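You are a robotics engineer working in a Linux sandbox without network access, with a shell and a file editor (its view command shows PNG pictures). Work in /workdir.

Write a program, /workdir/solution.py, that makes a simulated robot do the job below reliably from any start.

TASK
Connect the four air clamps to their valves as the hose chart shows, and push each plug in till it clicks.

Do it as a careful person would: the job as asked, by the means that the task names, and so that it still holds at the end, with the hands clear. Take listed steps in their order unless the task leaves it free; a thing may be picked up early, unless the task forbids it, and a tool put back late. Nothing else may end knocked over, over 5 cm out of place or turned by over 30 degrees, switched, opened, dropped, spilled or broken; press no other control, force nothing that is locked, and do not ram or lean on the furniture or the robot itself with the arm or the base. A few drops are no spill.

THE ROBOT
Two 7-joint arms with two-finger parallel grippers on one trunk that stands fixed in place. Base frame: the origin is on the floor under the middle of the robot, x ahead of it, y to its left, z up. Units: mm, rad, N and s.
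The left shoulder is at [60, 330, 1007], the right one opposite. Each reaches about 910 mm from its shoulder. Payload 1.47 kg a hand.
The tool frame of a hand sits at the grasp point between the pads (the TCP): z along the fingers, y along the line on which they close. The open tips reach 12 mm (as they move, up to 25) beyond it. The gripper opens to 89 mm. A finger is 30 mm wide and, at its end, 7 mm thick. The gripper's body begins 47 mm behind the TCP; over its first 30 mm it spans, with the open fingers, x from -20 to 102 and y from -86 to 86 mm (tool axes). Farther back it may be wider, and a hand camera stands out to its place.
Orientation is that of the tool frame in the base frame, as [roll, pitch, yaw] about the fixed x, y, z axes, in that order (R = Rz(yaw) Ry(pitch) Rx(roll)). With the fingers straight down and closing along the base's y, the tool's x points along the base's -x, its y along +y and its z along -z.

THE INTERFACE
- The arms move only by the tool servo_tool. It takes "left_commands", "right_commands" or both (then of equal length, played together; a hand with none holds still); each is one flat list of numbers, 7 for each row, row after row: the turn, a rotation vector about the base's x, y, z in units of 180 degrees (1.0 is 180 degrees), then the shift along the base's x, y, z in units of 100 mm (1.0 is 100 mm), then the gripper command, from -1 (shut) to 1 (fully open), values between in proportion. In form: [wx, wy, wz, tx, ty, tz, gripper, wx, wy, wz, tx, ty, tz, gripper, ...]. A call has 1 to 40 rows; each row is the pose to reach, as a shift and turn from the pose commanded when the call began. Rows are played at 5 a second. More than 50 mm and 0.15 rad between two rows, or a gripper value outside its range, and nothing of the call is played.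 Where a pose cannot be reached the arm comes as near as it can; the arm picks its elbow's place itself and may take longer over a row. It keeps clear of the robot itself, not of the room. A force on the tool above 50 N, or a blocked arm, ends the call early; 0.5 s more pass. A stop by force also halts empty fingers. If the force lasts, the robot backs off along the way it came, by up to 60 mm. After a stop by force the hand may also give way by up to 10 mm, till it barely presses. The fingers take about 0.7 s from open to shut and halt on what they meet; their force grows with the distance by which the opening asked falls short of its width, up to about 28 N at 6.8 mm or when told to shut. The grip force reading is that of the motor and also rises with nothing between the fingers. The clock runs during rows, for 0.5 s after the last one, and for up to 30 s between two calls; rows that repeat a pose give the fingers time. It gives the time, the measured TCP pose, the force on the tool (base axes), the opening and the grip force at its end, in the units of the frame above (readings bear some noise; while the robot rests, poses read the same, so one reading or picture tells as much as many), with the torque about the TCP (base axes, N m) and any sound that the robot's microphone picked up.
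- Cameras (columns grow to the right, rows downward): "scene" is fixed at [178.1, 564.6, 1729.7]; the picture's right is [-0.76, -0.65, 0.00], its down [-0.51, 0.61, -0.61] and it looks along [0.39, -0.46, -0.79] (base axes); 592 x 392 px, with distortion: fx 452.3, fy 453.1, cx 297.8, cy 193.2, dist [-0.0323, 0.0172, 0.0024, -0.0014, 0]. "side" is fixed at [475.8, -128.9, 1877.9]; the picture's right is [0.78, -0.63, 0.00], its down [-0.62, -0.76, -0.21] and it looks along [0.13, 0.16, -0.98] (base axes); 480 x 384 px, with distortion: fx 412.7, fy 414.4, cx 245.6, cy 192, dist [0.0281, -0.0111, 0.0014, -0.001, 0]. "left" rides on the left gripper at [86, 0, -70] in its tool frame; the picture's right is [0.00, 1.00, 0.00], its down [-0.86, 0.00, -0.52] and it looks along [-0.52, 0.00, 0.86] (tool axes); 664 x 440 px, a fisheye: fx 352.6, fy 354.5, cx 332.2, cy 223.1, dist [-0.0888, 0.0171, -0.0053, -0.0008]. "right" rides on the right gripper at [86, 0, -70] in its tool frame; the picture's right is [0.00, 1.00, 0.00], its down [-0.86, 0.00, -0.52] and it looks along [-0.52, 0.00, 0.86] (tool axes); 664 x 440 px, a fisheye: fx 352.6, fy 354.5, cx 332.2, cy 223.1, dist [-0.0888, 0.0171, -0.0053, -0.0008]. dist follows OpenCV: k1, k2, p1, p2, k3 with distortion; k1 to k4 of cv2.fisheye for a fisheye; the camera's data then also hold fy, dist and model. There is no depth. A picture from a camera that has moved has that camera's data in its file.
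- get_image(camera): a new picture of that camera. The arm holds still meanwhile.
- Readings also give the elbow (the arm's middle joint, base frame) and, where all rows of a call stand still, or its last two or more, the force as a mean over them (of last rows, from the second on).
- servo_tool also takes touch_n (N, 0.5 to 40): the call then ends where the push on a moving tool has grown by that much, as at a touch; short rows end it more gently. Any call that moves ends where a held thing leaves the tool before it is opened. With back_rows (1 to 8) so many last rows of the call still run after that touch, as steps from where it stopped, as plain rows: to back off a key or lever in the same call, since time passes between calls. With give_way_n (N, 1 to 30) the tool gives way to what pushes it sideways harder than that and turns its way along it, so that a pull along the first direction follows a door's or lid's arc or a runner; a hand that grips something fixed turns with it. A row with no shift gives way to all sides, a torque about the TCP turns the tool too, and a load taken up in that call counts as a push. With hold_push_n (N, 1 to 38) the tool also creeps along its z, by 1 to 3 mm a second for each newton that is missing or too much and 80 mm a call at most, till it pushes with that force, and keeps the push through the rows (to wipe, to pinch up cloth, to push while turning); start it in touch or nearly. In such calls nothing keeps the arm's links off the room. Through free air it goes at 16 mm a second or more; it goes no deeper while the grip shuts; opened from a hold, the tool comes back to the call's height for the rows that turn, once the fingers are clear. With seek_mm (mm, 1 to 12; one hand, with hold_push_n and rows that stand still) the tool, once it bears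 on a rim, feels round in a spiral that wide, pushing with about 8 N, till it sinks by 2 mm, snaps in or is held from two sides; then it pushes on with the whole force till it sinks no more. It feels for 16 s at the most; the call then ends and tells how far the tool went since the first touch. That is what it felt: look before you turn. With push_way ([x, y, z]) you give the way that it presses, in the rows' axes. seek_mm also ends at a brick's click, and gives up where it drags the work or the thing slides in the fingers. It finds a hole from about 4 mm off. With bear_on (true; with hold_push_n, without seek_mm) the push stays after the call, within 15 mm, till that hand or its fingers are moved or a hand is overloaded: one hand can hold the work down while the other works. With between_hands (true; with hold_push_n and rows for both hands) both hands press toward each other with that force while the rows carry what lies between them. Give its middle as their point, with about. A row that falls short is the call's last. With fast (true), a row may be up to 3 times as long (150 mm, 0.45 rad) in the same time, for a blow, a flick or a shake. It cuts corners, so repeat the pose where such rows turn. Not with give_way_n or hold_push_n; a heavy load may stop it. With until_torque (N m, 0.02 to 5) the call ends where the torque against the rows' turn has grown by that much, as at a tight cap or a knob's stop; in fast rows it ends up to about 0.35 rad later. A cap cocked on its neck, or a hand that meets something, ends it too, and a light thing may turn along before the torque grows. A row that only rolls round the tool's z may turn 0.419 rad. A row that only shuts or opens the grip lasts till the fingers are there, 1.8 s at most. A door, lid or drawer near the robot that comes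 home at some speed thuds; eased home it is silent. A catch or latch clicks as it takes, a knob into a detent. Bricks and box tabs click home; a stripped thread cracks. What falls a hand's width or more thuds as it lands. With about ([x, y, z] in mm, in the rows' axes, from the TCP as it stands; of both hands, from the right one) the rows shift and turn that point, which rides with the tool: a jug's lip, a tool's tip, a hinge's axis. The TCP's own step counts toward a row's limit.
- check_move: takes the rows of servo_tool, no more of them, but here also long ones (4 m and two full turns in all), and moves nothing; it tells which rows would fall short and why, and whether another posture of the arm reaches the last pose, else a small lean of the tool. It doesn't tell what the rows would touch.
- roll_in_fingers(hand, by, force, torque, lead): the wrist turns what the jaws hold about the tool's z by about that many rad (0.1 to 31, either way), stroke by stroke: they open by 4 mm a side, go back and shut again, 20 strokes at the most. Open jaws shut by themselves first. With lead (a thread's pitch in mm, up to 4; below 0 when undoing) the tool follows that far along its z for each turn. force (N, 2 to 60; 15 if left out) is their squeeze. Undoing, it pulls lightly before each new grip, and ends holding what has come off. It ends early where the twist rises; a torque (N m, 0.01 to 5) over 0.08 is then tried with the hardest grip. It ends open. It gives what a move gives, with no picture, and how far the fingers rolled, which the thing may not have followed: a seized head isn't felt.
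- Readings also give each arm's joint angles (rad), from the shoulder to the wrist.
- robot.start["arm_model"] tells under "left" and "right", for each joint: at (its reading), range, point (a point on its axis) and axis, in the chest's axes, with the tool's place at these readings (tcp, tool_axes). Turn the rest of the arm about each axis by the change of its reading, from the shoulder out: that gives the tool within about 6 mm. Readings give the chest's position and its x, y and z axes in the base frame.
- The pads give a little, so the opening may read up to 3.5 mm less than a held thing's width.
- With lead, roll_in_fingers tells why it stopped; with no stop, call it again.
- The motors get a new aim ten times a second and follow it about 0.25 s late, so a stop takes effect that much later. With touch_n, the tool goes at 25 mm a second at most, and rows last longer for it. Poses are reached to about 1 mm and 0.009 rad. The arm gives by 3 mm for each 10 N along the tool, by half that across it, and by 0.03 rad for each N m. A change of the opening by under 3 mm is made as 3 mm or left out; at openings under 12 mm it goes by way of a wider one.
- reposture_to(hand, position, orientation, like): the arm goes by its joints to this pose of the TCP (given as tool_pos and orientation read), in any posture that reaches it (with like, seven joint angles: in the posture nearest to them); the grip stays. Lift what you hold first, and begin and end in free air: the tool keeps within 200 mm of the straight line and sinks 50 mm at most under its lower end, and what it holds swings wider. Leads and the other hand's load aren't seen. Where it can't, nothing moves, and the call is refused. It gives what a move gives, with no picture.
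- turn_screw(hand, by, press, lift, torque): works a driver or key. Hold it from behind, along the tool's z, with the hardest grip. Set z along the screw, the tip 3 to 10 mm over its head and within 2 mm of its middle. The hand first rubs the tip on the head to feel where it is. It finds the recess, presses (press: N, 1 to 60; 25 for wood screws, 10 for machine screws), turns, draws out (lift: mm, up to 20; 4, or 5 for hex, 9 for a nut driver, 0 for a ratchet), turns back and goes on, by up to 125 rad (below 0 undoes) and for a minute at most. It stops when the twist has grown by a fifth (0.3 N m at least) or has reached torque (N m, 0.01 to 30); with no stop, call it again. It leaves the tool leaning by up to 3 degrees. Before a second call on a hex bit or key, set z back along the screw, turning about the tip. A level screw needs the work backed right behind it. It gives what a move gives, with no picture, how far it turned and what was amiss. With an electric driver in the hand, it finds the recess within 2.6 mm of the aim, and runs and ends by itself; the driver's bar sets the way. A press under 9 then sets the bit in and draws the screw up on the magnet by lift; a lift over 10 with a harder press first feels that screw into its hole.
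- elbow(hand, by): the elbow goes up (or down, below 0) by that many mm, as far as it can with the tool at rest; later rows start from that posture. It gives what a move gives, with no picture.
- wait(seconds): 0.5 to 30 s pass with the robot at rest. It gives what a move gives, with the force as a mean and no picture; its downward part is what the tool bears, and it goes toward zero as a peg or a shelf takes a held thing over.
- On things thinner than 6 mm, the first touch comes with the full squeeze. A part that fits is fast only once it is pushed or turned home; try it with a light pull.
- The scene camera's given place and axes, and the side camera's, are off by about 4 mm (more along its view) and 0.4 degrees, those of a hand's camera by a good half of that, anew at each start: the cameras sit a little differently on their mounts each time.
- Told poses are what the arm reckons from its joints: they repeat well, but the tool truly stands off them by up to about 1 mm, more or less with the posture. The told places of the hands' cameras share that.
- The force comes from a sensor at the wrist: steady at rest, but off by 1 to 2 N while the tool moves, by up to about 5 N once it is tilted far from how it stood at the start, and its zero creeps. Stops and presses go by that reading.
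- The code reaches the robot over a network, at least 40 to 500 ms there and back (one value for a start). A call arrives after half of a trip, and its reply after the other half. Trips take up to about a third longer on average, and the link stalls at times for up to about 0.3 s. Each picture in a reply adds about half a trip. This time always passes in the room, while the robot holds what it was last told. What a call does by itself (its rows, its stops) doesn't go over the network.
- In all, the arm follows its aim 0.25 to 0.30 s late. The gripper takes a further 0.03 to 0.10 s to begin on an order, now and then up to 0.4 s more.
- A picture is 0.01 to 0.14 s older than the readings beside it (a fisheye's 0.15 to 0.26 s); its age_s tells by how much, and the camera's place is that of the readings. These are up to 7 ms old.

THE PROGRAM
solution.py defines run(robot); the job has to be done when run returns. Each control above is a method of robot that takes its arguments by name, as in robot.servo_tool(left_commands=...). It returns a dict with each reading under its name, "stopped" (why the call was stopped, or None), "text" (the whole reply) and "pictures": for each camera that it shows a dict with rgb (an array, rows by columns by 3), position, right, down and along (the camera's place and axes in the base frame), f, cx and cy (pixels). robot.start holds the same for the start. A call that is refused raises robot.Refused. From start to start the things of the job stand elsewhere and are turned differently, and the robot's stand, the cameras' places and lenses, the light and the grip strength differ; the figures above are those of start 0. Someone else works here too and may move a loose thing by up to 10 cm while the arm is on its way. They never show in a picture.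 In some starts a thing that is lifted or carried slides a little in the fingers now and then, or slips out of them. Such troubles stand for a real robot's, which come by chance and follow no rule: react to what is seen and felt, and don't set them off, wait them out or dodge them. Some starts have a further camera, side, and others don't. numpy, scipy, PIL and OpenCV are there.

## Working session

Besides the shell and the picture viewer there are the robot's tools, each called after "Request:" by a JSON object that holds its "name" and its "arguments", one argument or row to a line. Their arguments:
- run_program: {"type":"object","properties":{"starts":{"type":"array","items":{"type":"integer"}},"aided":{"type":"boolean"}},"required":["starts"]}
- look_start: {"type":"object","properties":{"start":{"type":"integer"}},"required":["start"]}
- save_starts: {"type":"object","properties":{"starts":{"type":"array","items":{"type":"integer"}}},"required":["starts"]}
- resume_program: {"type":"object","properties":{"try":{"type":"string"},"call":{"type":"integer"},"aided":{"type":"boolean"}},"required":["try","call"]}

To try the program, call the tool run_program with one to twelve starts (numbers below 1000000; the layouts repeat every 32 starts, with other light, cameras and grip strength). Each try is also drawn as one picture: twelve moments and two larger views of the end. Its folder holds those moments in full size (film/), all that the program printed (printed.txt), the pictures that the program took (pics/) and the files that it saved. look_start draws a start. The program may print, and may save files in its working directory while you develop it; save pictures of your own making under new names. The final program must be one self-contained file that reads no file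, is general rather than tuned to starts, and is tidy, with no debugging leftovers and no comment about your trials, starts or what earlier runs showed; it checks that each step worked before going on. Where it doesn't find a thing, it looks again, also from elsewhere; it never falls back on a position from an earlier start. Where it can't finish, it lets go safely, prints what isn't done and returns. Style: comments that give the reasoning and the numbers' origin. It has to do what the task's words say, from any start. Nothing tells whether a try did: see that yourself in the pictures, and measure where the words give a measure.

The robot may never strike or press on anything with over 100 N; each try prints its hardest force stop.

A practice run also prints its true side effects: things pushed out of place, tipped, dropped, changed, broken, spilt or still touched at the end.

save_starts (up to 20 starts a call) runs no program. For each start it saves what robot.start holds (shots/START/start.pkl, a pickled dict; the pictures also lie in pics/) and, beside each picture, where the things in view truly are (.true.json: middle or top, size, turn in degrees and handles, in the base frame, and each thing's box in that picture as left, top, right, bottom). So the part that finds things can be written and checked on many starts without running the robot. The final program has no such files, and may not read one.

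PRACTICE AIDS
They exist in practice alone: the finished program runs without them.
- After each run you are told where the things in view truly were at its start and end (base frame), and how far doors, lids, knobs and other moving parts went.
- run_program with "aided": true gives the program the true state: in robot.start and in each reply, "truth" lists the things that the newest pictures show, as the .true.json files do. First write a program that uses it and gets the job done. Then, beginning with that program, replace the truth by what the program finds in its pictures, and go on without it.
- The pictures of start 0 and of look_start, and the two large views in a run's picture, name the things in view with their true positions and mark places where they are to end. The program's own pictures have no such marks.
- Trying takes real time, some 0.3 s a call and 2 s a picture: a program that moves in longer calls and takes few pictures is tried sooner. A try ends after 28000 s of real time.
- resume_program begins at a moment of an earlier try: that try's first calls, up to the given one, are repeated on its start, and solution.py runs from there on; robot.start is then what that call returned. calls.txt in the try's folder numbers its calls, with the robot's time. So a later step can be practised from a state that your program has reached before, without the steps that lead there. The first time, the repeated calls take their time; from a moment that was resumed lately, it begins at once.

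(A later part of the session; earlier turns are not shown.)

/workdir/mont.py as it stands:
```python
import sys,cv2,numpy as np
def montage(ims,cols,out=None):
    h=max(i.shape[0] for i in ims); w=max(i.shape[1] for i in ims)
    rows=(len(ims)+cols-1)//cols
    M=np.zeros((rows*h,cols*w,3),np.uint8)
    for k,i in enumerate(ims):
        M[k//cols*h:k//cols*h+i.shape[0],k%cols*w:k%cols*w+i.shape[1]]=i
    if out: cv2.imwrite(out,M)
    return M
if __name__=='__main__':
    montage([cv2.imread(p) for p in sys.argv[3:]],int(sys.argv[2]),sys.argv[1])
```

View /workdir/v/a.png

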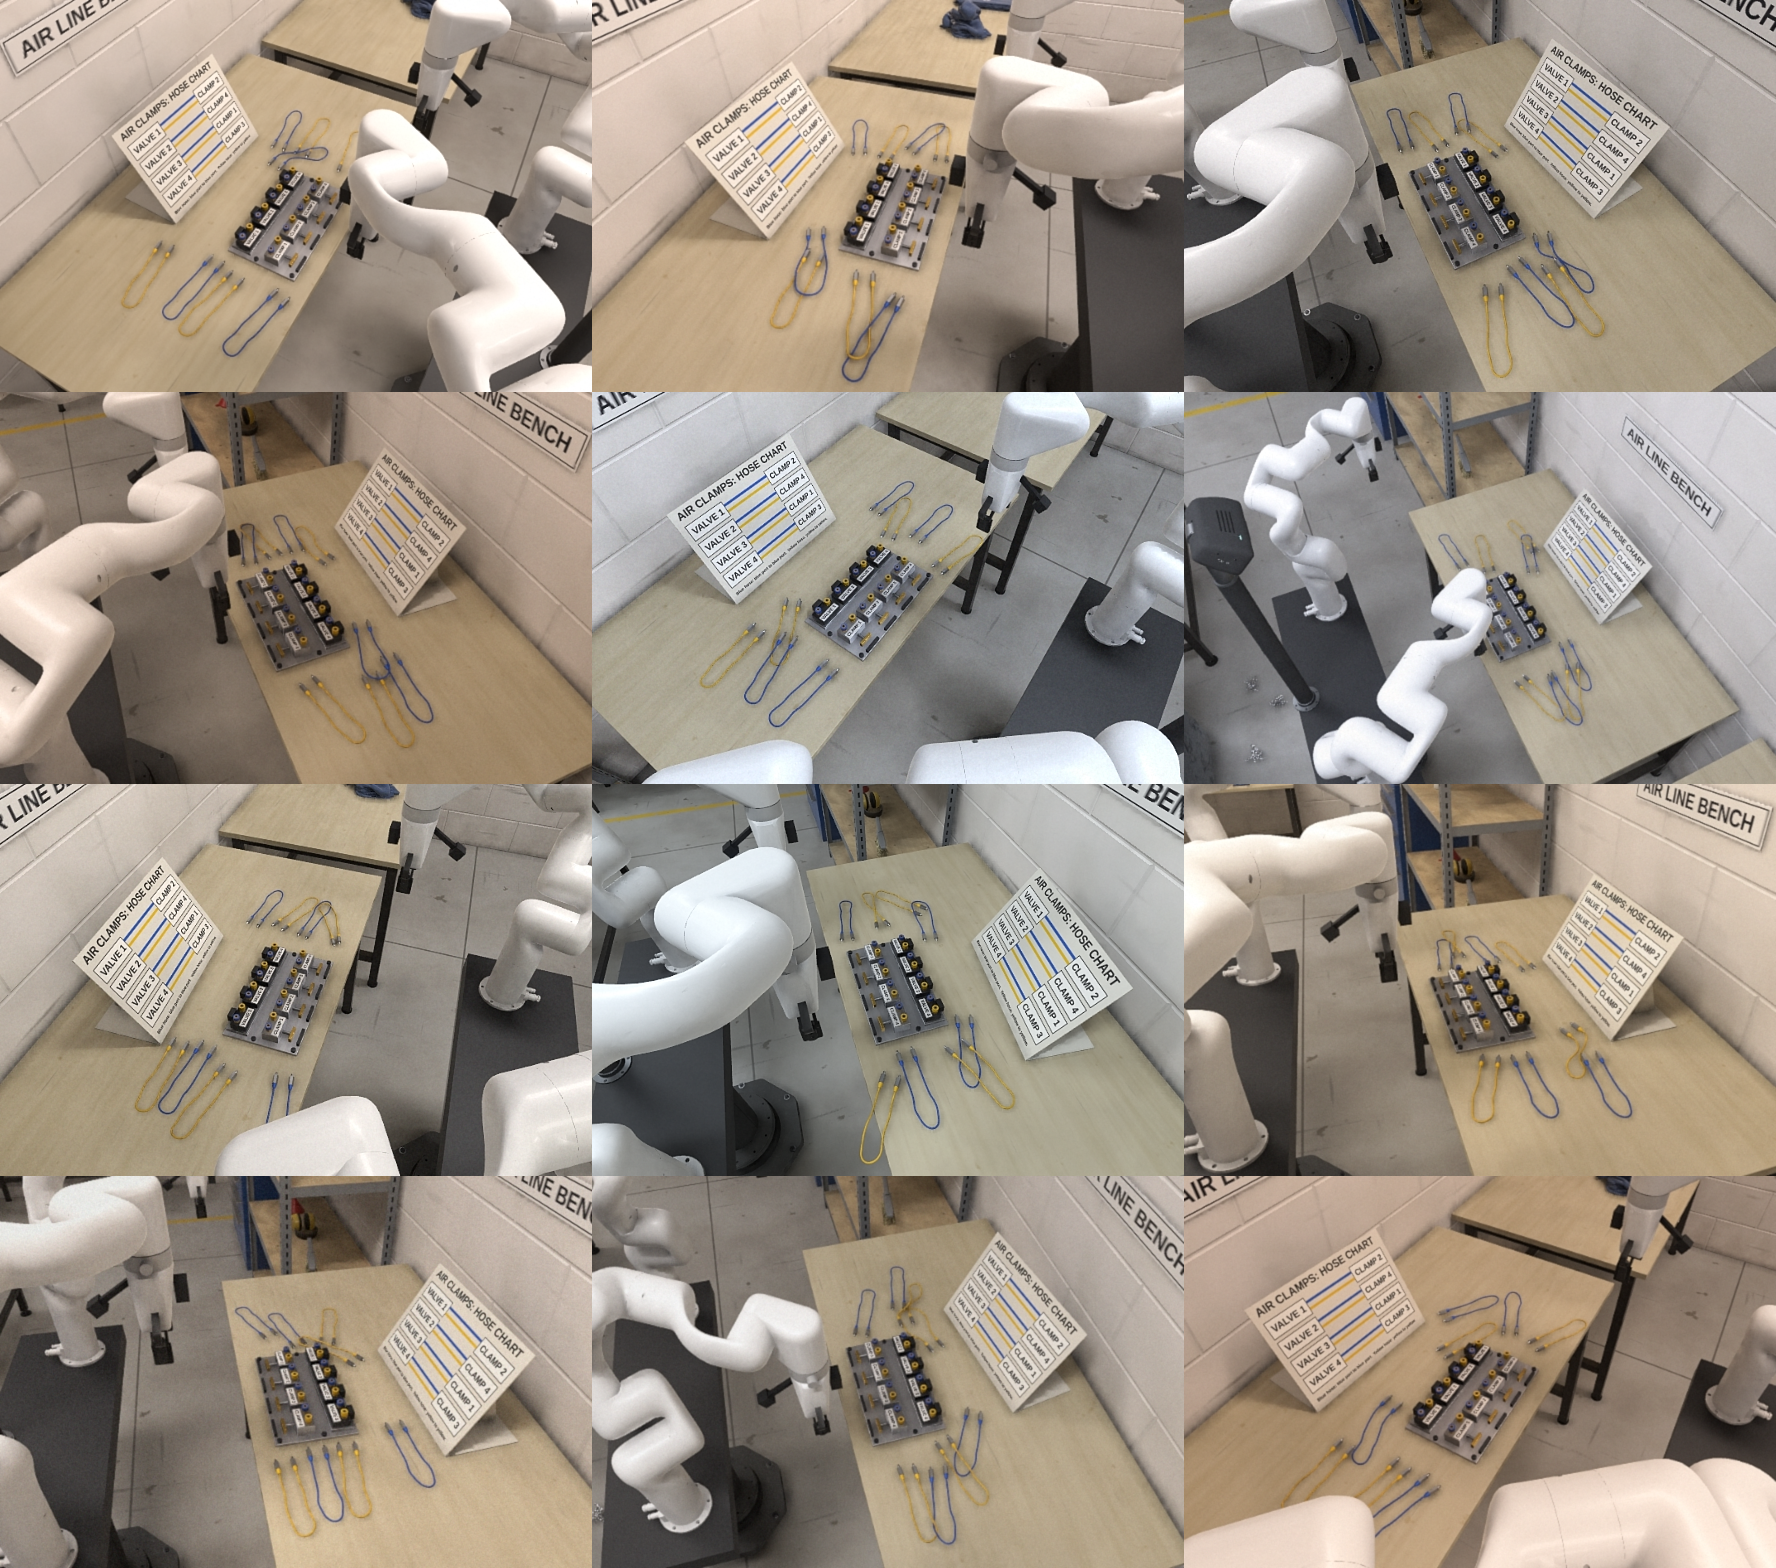

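```bash
cd /workdir; cat > geo.py <<'E'
import numpy as np, cv2
def project(cam,P):
    P=np.asarray(P,float); d=P-np.asarray(cam['position'],float)
    x=d@np.asarray(cam['right']); y=d@np.asarray(cam['down']); z=d@np.asarray(cam['along'])
    k=np.asarray(cam.get('dist',[0]*5),float)
    if cam.get('model')=='fisheye':
        r=np.hypot(x,y)+1e-12; t=np.arctan2(r,z); t2=t*t
        td=t*(1+t2*(k[0]+t2*(k[1]+t2*(k[2]+t2*k[3]))))
        u=x/r*td; v=y/r*td
    else:
        z=np.maximum(z,1e-6)
        a=x/z;b=y/z;r2=a*a+b*b; s=1+r2*(k[0]+r2*(k[1]+r2*k[4]))
        u=a*s+2*k[2]*a*b+k[3]*(r2+2*a*a); v=b*s+k[2]*(r2+2*b*b)+2*k[3]*a*b
    return np.stack([cam['f']*u+cam['cx'],cam.get('fy',cam['f'])*v+cam['cy']],-1)
def ortho(cam,z,x0,x1,y0,y1,s):
    xs=np.arange(x1,x0,-1/s); ys=np.arange(y1,y0,-1/s)
    X,Y=np.meshgrid(xs,ys,indexing='ij')
    uv=project(cam,np.stack([X,Y,np.full_like(X,z)],-1)).astype(np.float32)
    return cv2.remap(cam['rgb'],uv[...,0],uv[...,1],cv2.INTER_CUBIC)
E
python3 - <<'E'
import pickle,json,numpy as np,cv2
from geo import *
from mont import montage
ims=[]
for i in range(32):
    s=pickle.load(open(f'shots/{i}/start.pkl','rb'))
    th=[]
    for c in ['side','scene','left','right']:
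        th+=json.load(open(f'shots/{i}/pics/000_{c}.true.json'))['things']
    names=set(t['name'] for t in th)
    P=np.unique(np.array([t['centre'] for t in th if 'plug' in t['name']]),axis=0)
    print(i,names,len(P),P.min(0),P.max(0))
    im=ortho(s['pictures']['side'],P[:,2].min(),400,1100,-600,700,0.45)[...,::-1].copy()
    cv2.putText(im,str(i),(5,25),0,0.8,(0,0,255),2)
    ims.append(im)
montage(ims[:16],3,'v/a.png');montage(ims[16:],3,'v/b.png')
E
```

```text
0 {'yellow hose', 'blue hose', 'yellow hose plug', 'blue hose plug'} 10 [ 533. -154.  746.] [817. 364. 746.]
1 {'yellow hose', 'blue hose', 'yellow hose plug', 'blue hose plug'} 10 [ 532. -329.  746.] [806. 172. 746.]
2 {'yellow hose', 'blue hose', 'yellow hose plug', 'blue hose plug'} 10 [ 557. -353.  746.] [834. 194. 746.]
3 {'yellow hose', 'blue hose', 'yellow hose plug', 'blue hose plug'} 10 [ 551. -290.  746.] [778. 256. 746.]
4 {'yellow hose', 'blue hose', 'yellow hose plug', 'blue hose plug'} 10 [ 583. -263.  746.] [820. 227. 746.]
5 {'yellow hose', 'blue hose', 'yellow hose plug', 'blue hose plug'} 10 [ 521. -294.  746.] [825. 222. 746.]
6 {'yellow hose', 'blue hose', 'yellow hose plug', 'blue hose plug'} 10 [ 562. -268.  746.] [850. 312. 746.]
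7 {'yellow hose', 'blue hose', 'yellow hose plug', 'blue hose plug'} 10 [ 529. -392.  746.] [782. 155. 746.]
8 {'yellow hose', 'blue hose', 'yellow hose plug', 'blue hose plug'} 10 [ 529. -253.  746.] [836. 291. 746.]
9 {'yellow hose', 'blue hose', 'yellow hose plug', 'blue hose plug'} 10 [ 586. -258.  746.] [769. 266. 746.]
10 {'yellow hose', 'blue hose', 'yellow hose plug', 'blue hose plug'} 10 [ 533. -201.  746.] [831. 320. 746.]
11 {'yellow hose', 'blue hose', 'yellow hose plug', 'blue hose plug'} 10 [ 586. -406.  746.] [822. 181. 746.]
12 {'yellow hose', 'blue hose', 'yellow hose plug', 'blue hose plug'} 10 [ 570. -297.  746.] [834. 257. 746.]
13 {'yellow hose', 'blue hose', 'yellow hose plug', 'blue hose plug'} 10 [ 558. -282.  746.] [823. 218. 746.]
14 {'yellow hose', 'blue hose', 'yellow hose plug', 'blue hose plug'} 10 [ 546. -271.  746.] [767. 234. 746.]
15 {'yellow hose', 'blue hose', 'yellow hose plug', 'blue hose plug'} 10 [ 528. -275.  746.] [823. 237. 746.]
16 {'yellow hose', 'blue hose', 'yellow hose plug', 'blue hose plug'} 10 [ 524. -275.  746.] [814. 221. 746.]
17 {'yellow hose', 'blue hose', 'yellow hose plug', 'blue hose plug'} 10 [ 547. -300.  746.] [841. 234. 746.]
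18 {'yellow hose', 'blue hose', 'yellow hose plug', 'blue hose plug'} 10 [ 551. -209.  746.] [845. 325. 746.]
19 {'yellow hose', 'blue hose', 'yellow hose plug', 'blue hose plug'} 10 [ 541. -258.  746.] [815. 206. 746.]
20 {'yellow hose', 'blue hose', 'yellow hose plug', 'blue hose plug'} 10 [ 525. -335.  746.] [834. 213. 746.]
21 {'yellow hose', 'blue hose', 'yellow hose plug', 'blue hose plug'} 10 [ 552. -343.  746.] [824. 197. 746.]
22 {'yellow hose', 'blue hose', 'yellow hose plug', 'blue hose plug'} 10 [ 551. -295.  746.] [777. 226. 746.]
23 {'yellow hose', 'blue hose', 'yellow hose plug', 'blue hose plug'} 10 [ 531. -298.  746.] [847. 235. 746.]
24 {'yellow hose', 'blue hose', 'yellow hose plug', 'blue hose plug'} 10 [ 554. -248.  746.] [772. 262. 746.]
25 {'yellow hose', 'blue hose', 'yellow hose plug', 'blue hose plug'} 10 [ 526. -258.  746.] [776. 259. 746.]
26 {'yellow hose', 'blue hose', 'yellow hose plug', 'blue hose plug'} 10 [ 536. -293.  746.] [813. 265. 746.]
27 {'yellow hose', 'blue hose', 'yellow hose plug', 'blue hose plug'} 10 [ 560. -263.  746.] [836. 269. 746.]
28 {'yellow hose', 'blue hose', 'yellow hose plug', 'blue hose plug'} 10 [ 529. -287.  746.] [775. 239. 746.]
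29 {'yellow hose', 'blue hose', 'yellow hose plug', 'blue hose plug'} 10 [ 560. -243.  746.] [823. 318. 746.]
30 {'yellow hose', 'blue hose', 'yellow hose plug', 'blue hose plug'} 10 [ 575. -308.  746.] [770. 198. 746.]
31 {'yellow hose', 'blue hose', 'yellow hose plug', 'blue hose plug'} 10 [ 540. -203.  746.] [843. 319. 746.]
```

View /workdir/v/a.png

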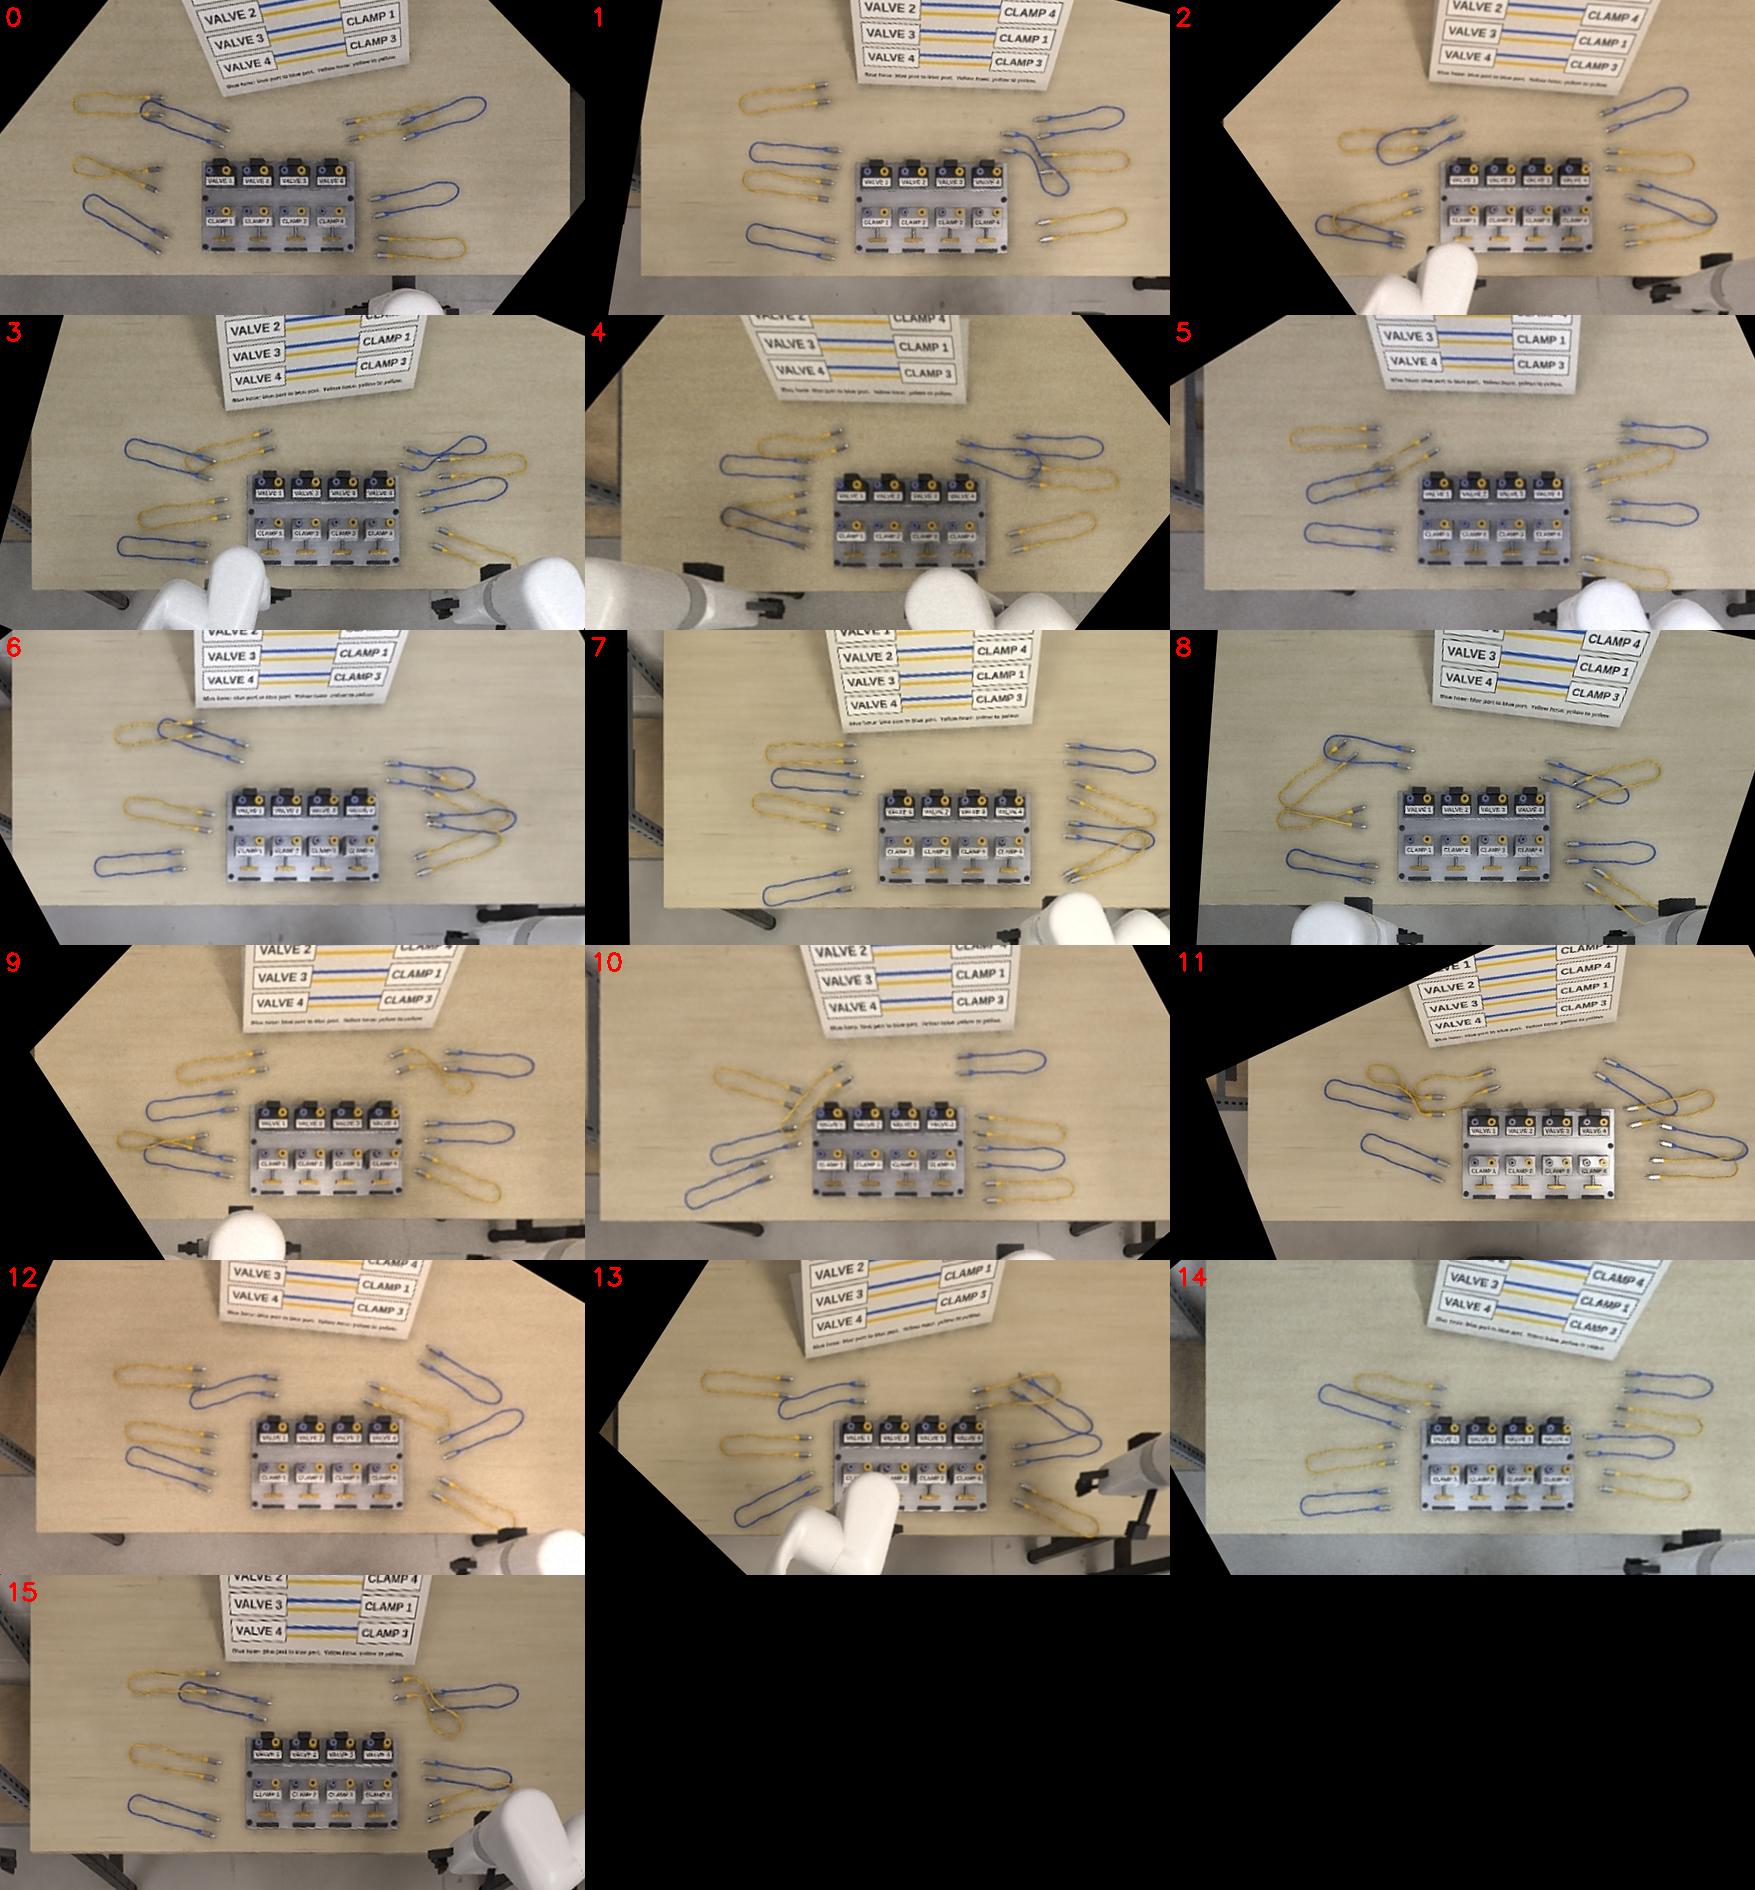

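View /workdir/v/b.png

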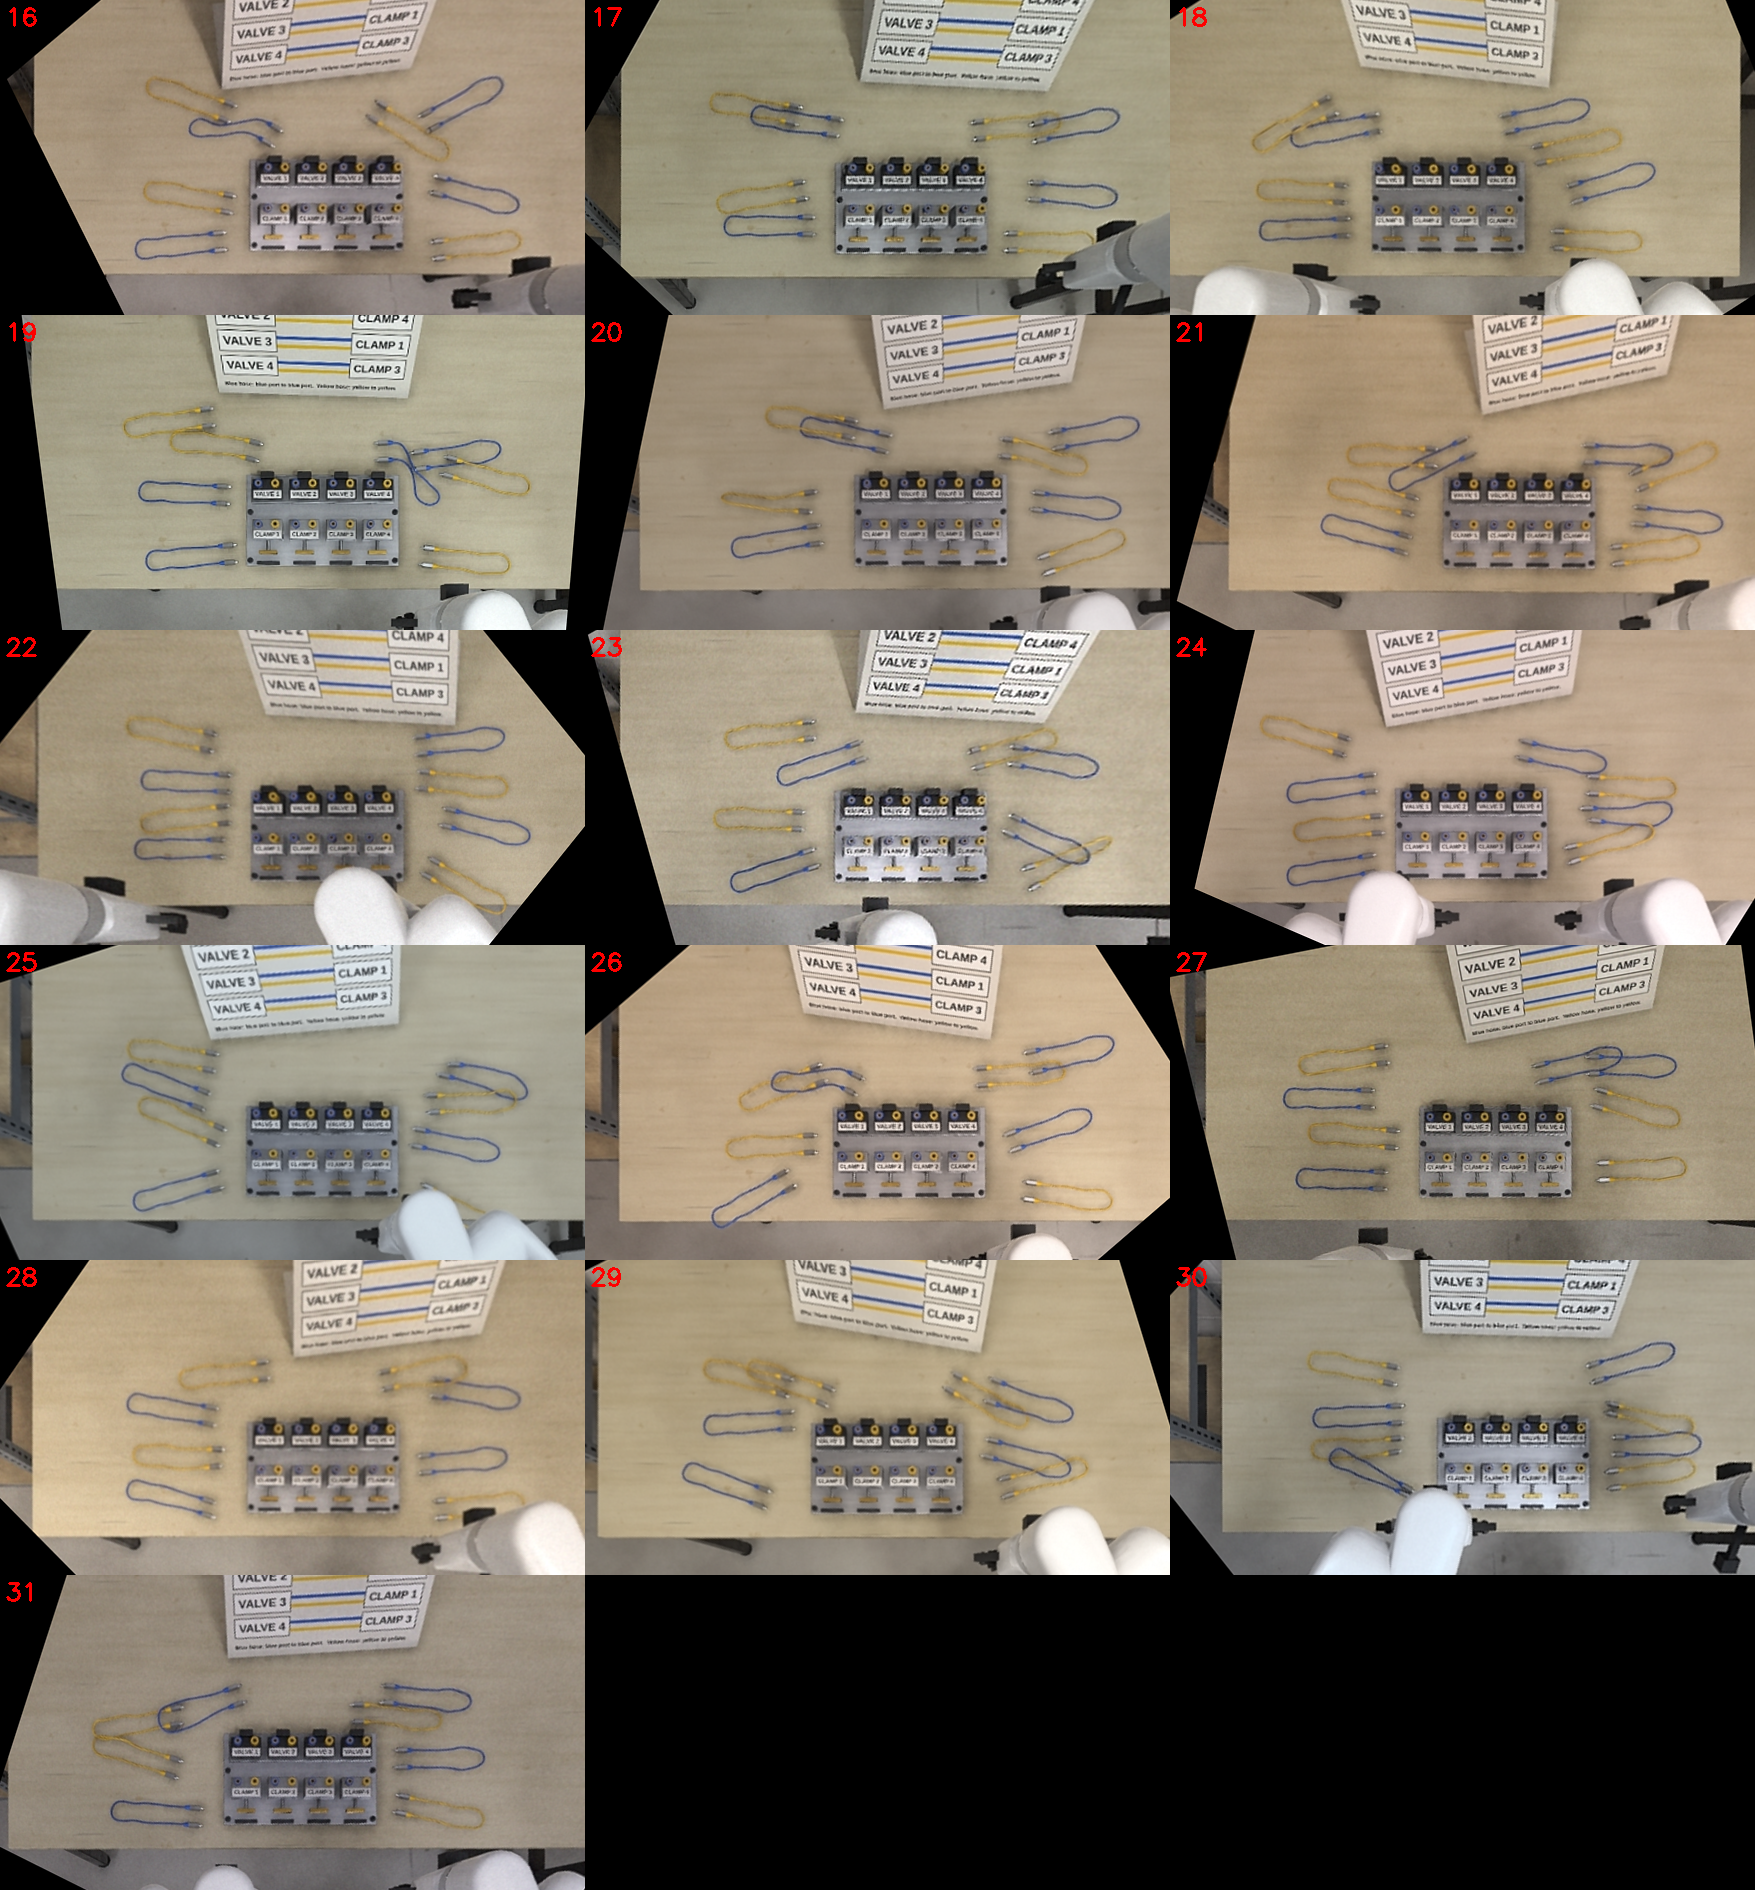

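```bash
cd /workdir; cat > base.py <<'E'
import numpy as np, cv2, time, pickle
from scipy.spatial.transform import Rotation as Rot
def unit(v):
    v=np.asarray(v,float); return v/np.linalg.norm(v)
def frame(z,x):
    z=unit(z); x=np.asarray(x,float); x=unit(x-z*(x@z)); return np.stack([x,np.cross(z,x),z],1)
DOWN=frame([0,0,-1],[-1,0,0])
class Bot:
    def __init__(s,robot):
        s.r=robot; s.last=robot.start; s.n=0
        s.grip={h:float(np.clip(s.last[h+'_width']/44.5-1,-1,1)) if s.last[h+'_grasp_force']<5 else -1.0 for h in('left','right')}
    def pose(s,h):
        return np.array(s.last[h+'_tool_pos'],float),Rot.from_euler('xyz',s.last[h+'_orientation']).as_matrix()
    def rows(s,h,p,R,n,g):
        p0,R0=s.pose(h); w=Rot.from_matrix(R@R0.T).as_rotvec()
        return [list(w*k/n/np.pi)+list((p-p0)*k/n/100)+[g] for k in range(1,n+1)]
    def move(s,step=40,turn=0.12,hold=0,kw={},**t):
        n=1
        for h,(p,R,*g) in t.items():
            p0,R0=s.pose(h)
            n=max(n,int(np.ceil(np.linalg.norm(np.array(p)-p0)/step)),int(np.ceil(Rot.from_matrix(R@R0.T).magnitude()/turn)))
        a={}
        for h,(p,R,*g) in t.items():
            if g: s.grip[h]=g[0]
            r=s.rows(h,np.array(p,float),R,n,s.grip[h]); r+=[r[-1]]*hold
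            a[h+'_commands']=[float(v) for x in r for v in x]
        t0=time.time()
        s.last=s.r.servo_tool(**a,**kw)
        print('move',n,'t',s.last['time'],'real %.1f'%(time.time()-t0),s.last['stopped'],list(s.last['pictures']))
        for h,(p,R,*g) in t.items():
            p0,R0=s.pose(h); print('  ',h,p0,'err',np.round(p0-p,1),round(Rot.from_matrix(R@R0.T).magnitude(),3),'F',s.last[h+'_force'],'w',s.last[h+'_width'],s.last[h+'_grasp_force'],'q',s.last[h+'_joint angles'])
        return s.last
    def pic(s,c,name=None):
        t0=time.time()
        r=s.r.get_image(camera=c); s.n+=1
        pickle.dump(r,open('p%03d_%s.pkl'%(s.n,name or c),'wb'))
        print('pic',s.n,c,'real %.1f'%(time.time()-t0),r.get('time'))
        return r['pictures'][c]
E
cat base.py > solution.py; cat >> solution.py <<'E'
def lookat(cam_pos,target,xhint):
    # tool pose that puts the camera at cam_pos looking at target
    a=unit(np.array(target,float)-cam_pos); xh=np.array(xhint,float); u=unit(xh-a*(xh@a))
    z=0.856*a+0.517*u; x=-0.517*a+0.856*u
    R=frame(z,x); return np.array(cam_pos,float)-R@np.array([86,0,-70]),R
def run(robot):
    b=Bot(robot)
    r=b.move(right=lookat(np.array([640,60,1050.]),[660,80,780],[-1,0,0]),left=([450,450,1000],DOWN))
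    print(r['text'])
    b.pic('right')
    b.move(right=lookat(np.array([660,0,960.]),[660,0,780],[-1,0,0])); b.pic('right')
    b.move(right=lookat(np.array([560,0,930.]),[660,0,780],[-1,0,0])); b.pic('right')
    b.move(right=lookat(np.array([560,-150,900.]),[560,-150,746],[-1,0,0])); b.pic('right')
    b.move(right=lookat(np.array([550,-150,880.]),[550,-150,746],[0,1,0])); b.pic('right')
    b.move(right=([550,-60,950],frame([0,1,-1],[0,1,1]),-1)); b.pic('right')
    b.move(left=lookat(np.array([400,150,1000.]),[550,-100,1000],[0,0,1])); b.pic('left'); b.pic('scene'); b.pic('side')
    r=robot.wait(seconds=10); print(r['text'])
E
```

```text
(no output)
```

Request:
{"name": "run_program", "arguments": {
  "starts": [0]
}}

```text
start 0: the program ran to its end; ended at 32 s after 17 calls; force stops 0; side effects: none; picture: runs/003_start0/film.png
truly, at the start (base frame, mm): blue hose middle [618.0, 442.0, 743.0]; blue hose plug middle [582.0, 342.0, 746.0], turned 105.0 degrees; blue hose plug middle [548.0, 360.0, 746.0], turned 52.0 degrees; yellow hose middle [549.0, -259.0, 743.0]; yellow hose plug middle [571.0, -154.0, 746.0], turned 88.0 degrees; yellow hose plug middle [533.0, -153.0, 746.0], turned 88.0 degrees; blue hose middle [664.0, -245.0, 743.0]; blue hose plug middle [660.0, -138.0, 746.0], turned 102.0 degrees; blue hose plug middle [623.0, -146.0, 746.0], turned 102.0 degrees; yellow hose middle [721.0, 461.0, 744.0]; yellow hose plug middle [724.0, 357.0, 746.0], turned -84.0 degrees; yellow hose plug middle [683.0, 364.0, 746.0], turned -109.0 degrees; blue hose middle [836.0, 311.0, 743.0]; blue hose plug middle [817.0, 205.0, 746.0], turned 3.0 degrees; blue hose plug middle [781.0, 219.0, 746.0], turned 41.0 degrees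; yellow hose middle [833.0, -189.0, 743.0]
truly, at the end (base frame, mm): blue hose middle [618.0, 442.0, 743.0]; blue hose plug middle [582.0, 342.0, 746.0], turned 105.0 degrees; blue hose plug middle [548.0, 360.0, 746.0], turned 52.0 degrees; yellow hose middle [549.0, -259.0, 743.0]; yellow hose plug middle [571.0, -154.0, 746.0], turned 88.0 degrees; yellow hose plug middle [533.0, -153.0, 746.0], turned 88.0 degrees; blue hose middle [664.0, -245.0, 743.0]; blue hose plug middle [660.0, -138.0, 746.0], turned 102.0 degrees; blue hose plug middle [623.0, -146.0, 746.0], turned 102.0 degrees; yellow hose middle [721.0, 461.0, 744.0]; yellow hose plug middle [724.0, 357.0, 746.0], turned -84.0 degrees; yellow hose plug middle [683.0, 364.0, 746.0], turned -109.0 degrees; blue hose middle [836.0, 311.0, 743.0]; blue hose plug middle [817.0, 205.0, 746.0], turned 3.0 degrees; blue hose plug middle [781.0, 219.0, 746.0], turned 41.0 degrees; yellow hose middle [833.0, -189.0, 743.0]
gles: [0.593, 1.073, -0.721, 0.401, 0.785, 2.025, -2.775]
right_elbow: [308.0, -203.9, 1111.9]
right hand out of reach, approached as far as the arm can: row 7 (row 7: the arm is stretched; short by 18.0 mm and 0.017 rad)
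left joints allow a turn about the tool's z of: [5.76, -0.524]
right joints allow a turn about the tool's z of: [5.76, -0.349]
chest position: [0.2, -0.2, 1006.7]
chest axes: [[1.0, -0.0001, 0.0], [0.0001, 1.0, 0.0], [0.0, 0.0, 1.0]]
pic 1 right real 0.9 None
move 5 t 3.4 real 0.5 None []
   right [596.1 -16.8 980.2] err [-101.3  -16.8  124.6] 0.244 F [0.6, -0.3, 0.2] w 88.7 0.1 q [0.571, 1.094, -0.712, 0.353, 0.796, 2.039, -2.759]
pic 2 right real 0.8 None
move 4 t 6.1 real 1.0 None []
   right [ 6.487e+02 -4.000e-01  8.638e+02] err [-0.3 -0.4 -0.1] 0.006 F [0.0, 0.0, -0.2] w 88.7 0.0 q [0.998, 0.97, -0.852, 1.162, 0.691, 1.251, -2.948]
pic 3 right real 1.0 None
move 5 t 8.1 real 0.8 None []
   right [ 597.9 -149.7  795.7] err [0.5 0.3 0.1] 0.001 F [1.1, 0.4, 0.8] w 88.7 0.0 q [0.49, 1.091, -0.48, 0.925, 0.497, 1.754, -3.061]
pic 4 right real 0.8 None
move 14 t 12.6 real 1.8 None []
   right [ 549.8 -187.   774.8] err [-0.2  0.4 -0.8] 0.006 F [0.5, -0.3, -0.8] w 88.7 0.1 q [0.703, 0.553, -0.648, 2.063, 1.164, 0.972, -2.304]
pic 5 right real 1.1 None
move 6 t 15.6 real 1.2 None []
   right [550.1 -60.4 949.7] err [ 0.1 -0.4 -0.3] 0.008 F [0.8, -0.6, -1.4] w 0.0 22.6 q [0.841, 0.251, -0.632, 1.988, 1.101, 1.068, -1.958]
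pic 6 right real 1.0 None
move 23 t 20.0 real 2.2 None []
   left [441.4 207.9 977.3] err [-12.3 147.4  14.7] 0.885 F [-1.3, 2.3, -2.3] w 88.7 0.0 q [0.904, 0.754, -1.412, 2.32, 1.578, 2.395, 3.06]
pic 7 left real 1.1 None
pic 8 scene real 0.5 None
pic 9 side real 0.4 None
time: 31.5
left_tool_pos: [441.0, 207.6, 977.6]
left_orientation: [-1.641, -1.004, -3.105]
left_force: [-1.1, 1.9, -2.4]
left_mean force: [-1.21, 2.12, -2.49]
left_moment: [-0.36, -0.01, 0.16]
left_width: 88.7
left_grasp_force: 0.0
left_joint angles: [0.906, 0.75, -1.414, 2.32, 1.574, 2.391, 3.06]
left_elbow: [228.0, 200.1, 1216.0]
right_tool_pos: [550.3, -60.7, 949.8]
right_orientation: [-3.141, -0.78, 1.564]
right_force: [0.7, -0.7, -1.6]
right_mean force: [0.74, -0.74, -1.38]
right_moment: [0.24, 0.07, 0.08]
right_width: 0.0
right_grasp_force: 22.7
right_joint angles: [0.84, 0.251, -0.63, 1.988, 1.101, 1.068, -1.958]
right_elbow: [159.0, -265.9, 1280.0]
chest position: [0.1, -0.2, 1006.7]
chest axes: [[1.0, 0.0, 0.0], [0.0, 1.0, 0.0], [0.0, 0.0, 1.0]]
```

```bash
cd /workdir; ls runs/003_start0 runs/003_start0/pics; cat runs/003_start0/calls.txt | head -30; head -40 runs/003_start0/printed.txt; cd runs/003_start0/pics; python3 ../../../mont.py /workdir/v/a.png 3 $(ls *.png | grep -v ^000)
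```

```text
runs/003_start0:
calls.txt
film
film.png
p001_right.pkl
p002_right.pkl
p003_right.pkl
p004_right.pkl
p005_right.pkl
p006_right.pkl
p007_left.pkl
p008_scene.pkl
p009_side.pkl
pics
printed.txt
solution.py

runs/003_start0/pics:
000_left.json
000_left.png
000_right.json
000_right.png
000_scene.json
000_scene.png
000_side.json
000_side.png
002_right.json
002_right.png
004_right.json
004_right.png
007_right.json
007_right.png
009_right.json
009_right.png
012_right.json
012_right.png
014_right.json
014_right.png
017_left.json
017_left.png
018_scene.json
018_scene.png
019_side.json
019_side.png
1 2.2 s servo_tool
2 2.3 s get_image
3 3.4 s servo_tool
4 3.6 s get_image
5 6.1 s servo_tool
6 6.3 s get_image
7 8.1 s servo_tool
8 8.2 s get_image
9 12.6 s servo_tool
10 12.8 s get_image
11 15.6 s servo_tool
12 15.8 s get_image
13 20.0 s servo_tool
14 20.2 s get_image
15 20.4 s get_image
16 20.7 s get_image
17 31.5 s wait
move 10 t 2.2 real 1.1 None []
   right [595.4 -16.7 980.2] err [-89.6 -84.2  31.3] 0.167 F [0.3, -0.2, -0.3] w 88.7 0.0 q [0.593, 1.073, -0.721, 0.401, 0.785, 2.025, -2.775]
   left [ 416.   501.  1007.8] err [-34.   51.    7.8] 0.002 F [-0.1, 0.0, -0.1] w 88.7 0.0 q [-0.82, -0.293, 0.333, 2.208, 0.101, 1.213, 2.606]
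time: 2.2
left_tool_pos: [416.0, 501.0, 1007.8]
left_orientation: [3.14, 0.0, 3.142]
left_force: [-0.1, 0.0, -0.1]
left_moment: [0.0, -0.01, 0.0]
left_width: 88.7
left_grasp_force: 0.0
left_joint angles: [-0.82, -0.293, 0.333, 2.208, 0.101, 1.213, 2.606]
left_elbow: [46.9, 291.1, 1302.1]
right_tool_pos: [595.4, -16.7, 980.2]
right_orientation: [3.093, -0.304, -3.124]
right_force: [0.3, -0.2, -0.3]
right_moment: [0.03, 0.04, 0.0]
right_width: 88.7
right_grasp_force: 0.0
right_joint angles: [0.593, 1.073, -0.721, 0.401, 0.785, 2.025, -2.775]
right_elbow: [308.0, -203.9, 1111.9]
right hand out of reach, approached as far as the arm can: row 7 (row 7: the arm is stretched; short by 18.0 mm and 0.017 rad)
left joints allow a turn about the tool's z of: [5.76, -0.524]
right joints allow a turn about the tool's z of: [5.76, -0.349]
chest position: [0.2, -0.2, 1006.7]
chest axes: [[1.0, -0.0001, 0.0], [0.0001, 1.0, 0.0], [0.0, 0.0, 1.0]]
pic 1 right real 0.9 None
move 5 t 3.4 real 0.5 None []
   right [596.1 -16.8 980.2] err [-101.3  -16.8  124.6] 0.244 F [0.6, -0.3, 0.2] w 88.7 0.1 q [0.571, 1.094, -0.712, 0.353, 0.796, 2.039, -2.759]
pic 2 right real 0.8 None
move 4 t 6.1 real 1.0 None []
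   right [ 6.487e+02 -4.000e-01  8.638e+02] err [-0.3 -0.4 -0.1] 0.006 F [0.0, 0.0, -0.2] w 88.7 0.0 q [0.998, 0.97, -0.852, 1.162, 0.691, 1.251, -2.948]
pic 3 right real 1.0 None
move 5 t 8.1 real 0.8 None []
   right [ 597.9 -149.7  795.7] err [0.5 0.3 0.1] 0.001 F [1.1, 0.4, 0.8] w 88.7 0.0 q [0.49, 1.091, -0.48, 0.925, 0.497, 1.754, -3.061]
pic 4 right real 0.8 None
move 14 t 12.6 real 1.8 None []
   right [ 549.8 -187.   774.8] err [-0.2  0.4 -0.8] 0.006 F [0.5, -0.3, -0.8] w 88.7 0.1 q [0.703, 0.553, -0.648, 2.063, 1.164, 0.972, -2.304]
pic 5 right real 1.1 None
move 6 t 15.6 real 1.2 None []
   right [550.1 -60.4 949.7] err [ 0.1 -0.4 -0.3] 0.008 F [0.8, -0.6, -1.4] w 0.0 22.6 q [0.841, 0.251, -0.632, 1.988, 1.101, 1.068, -1.958]
```

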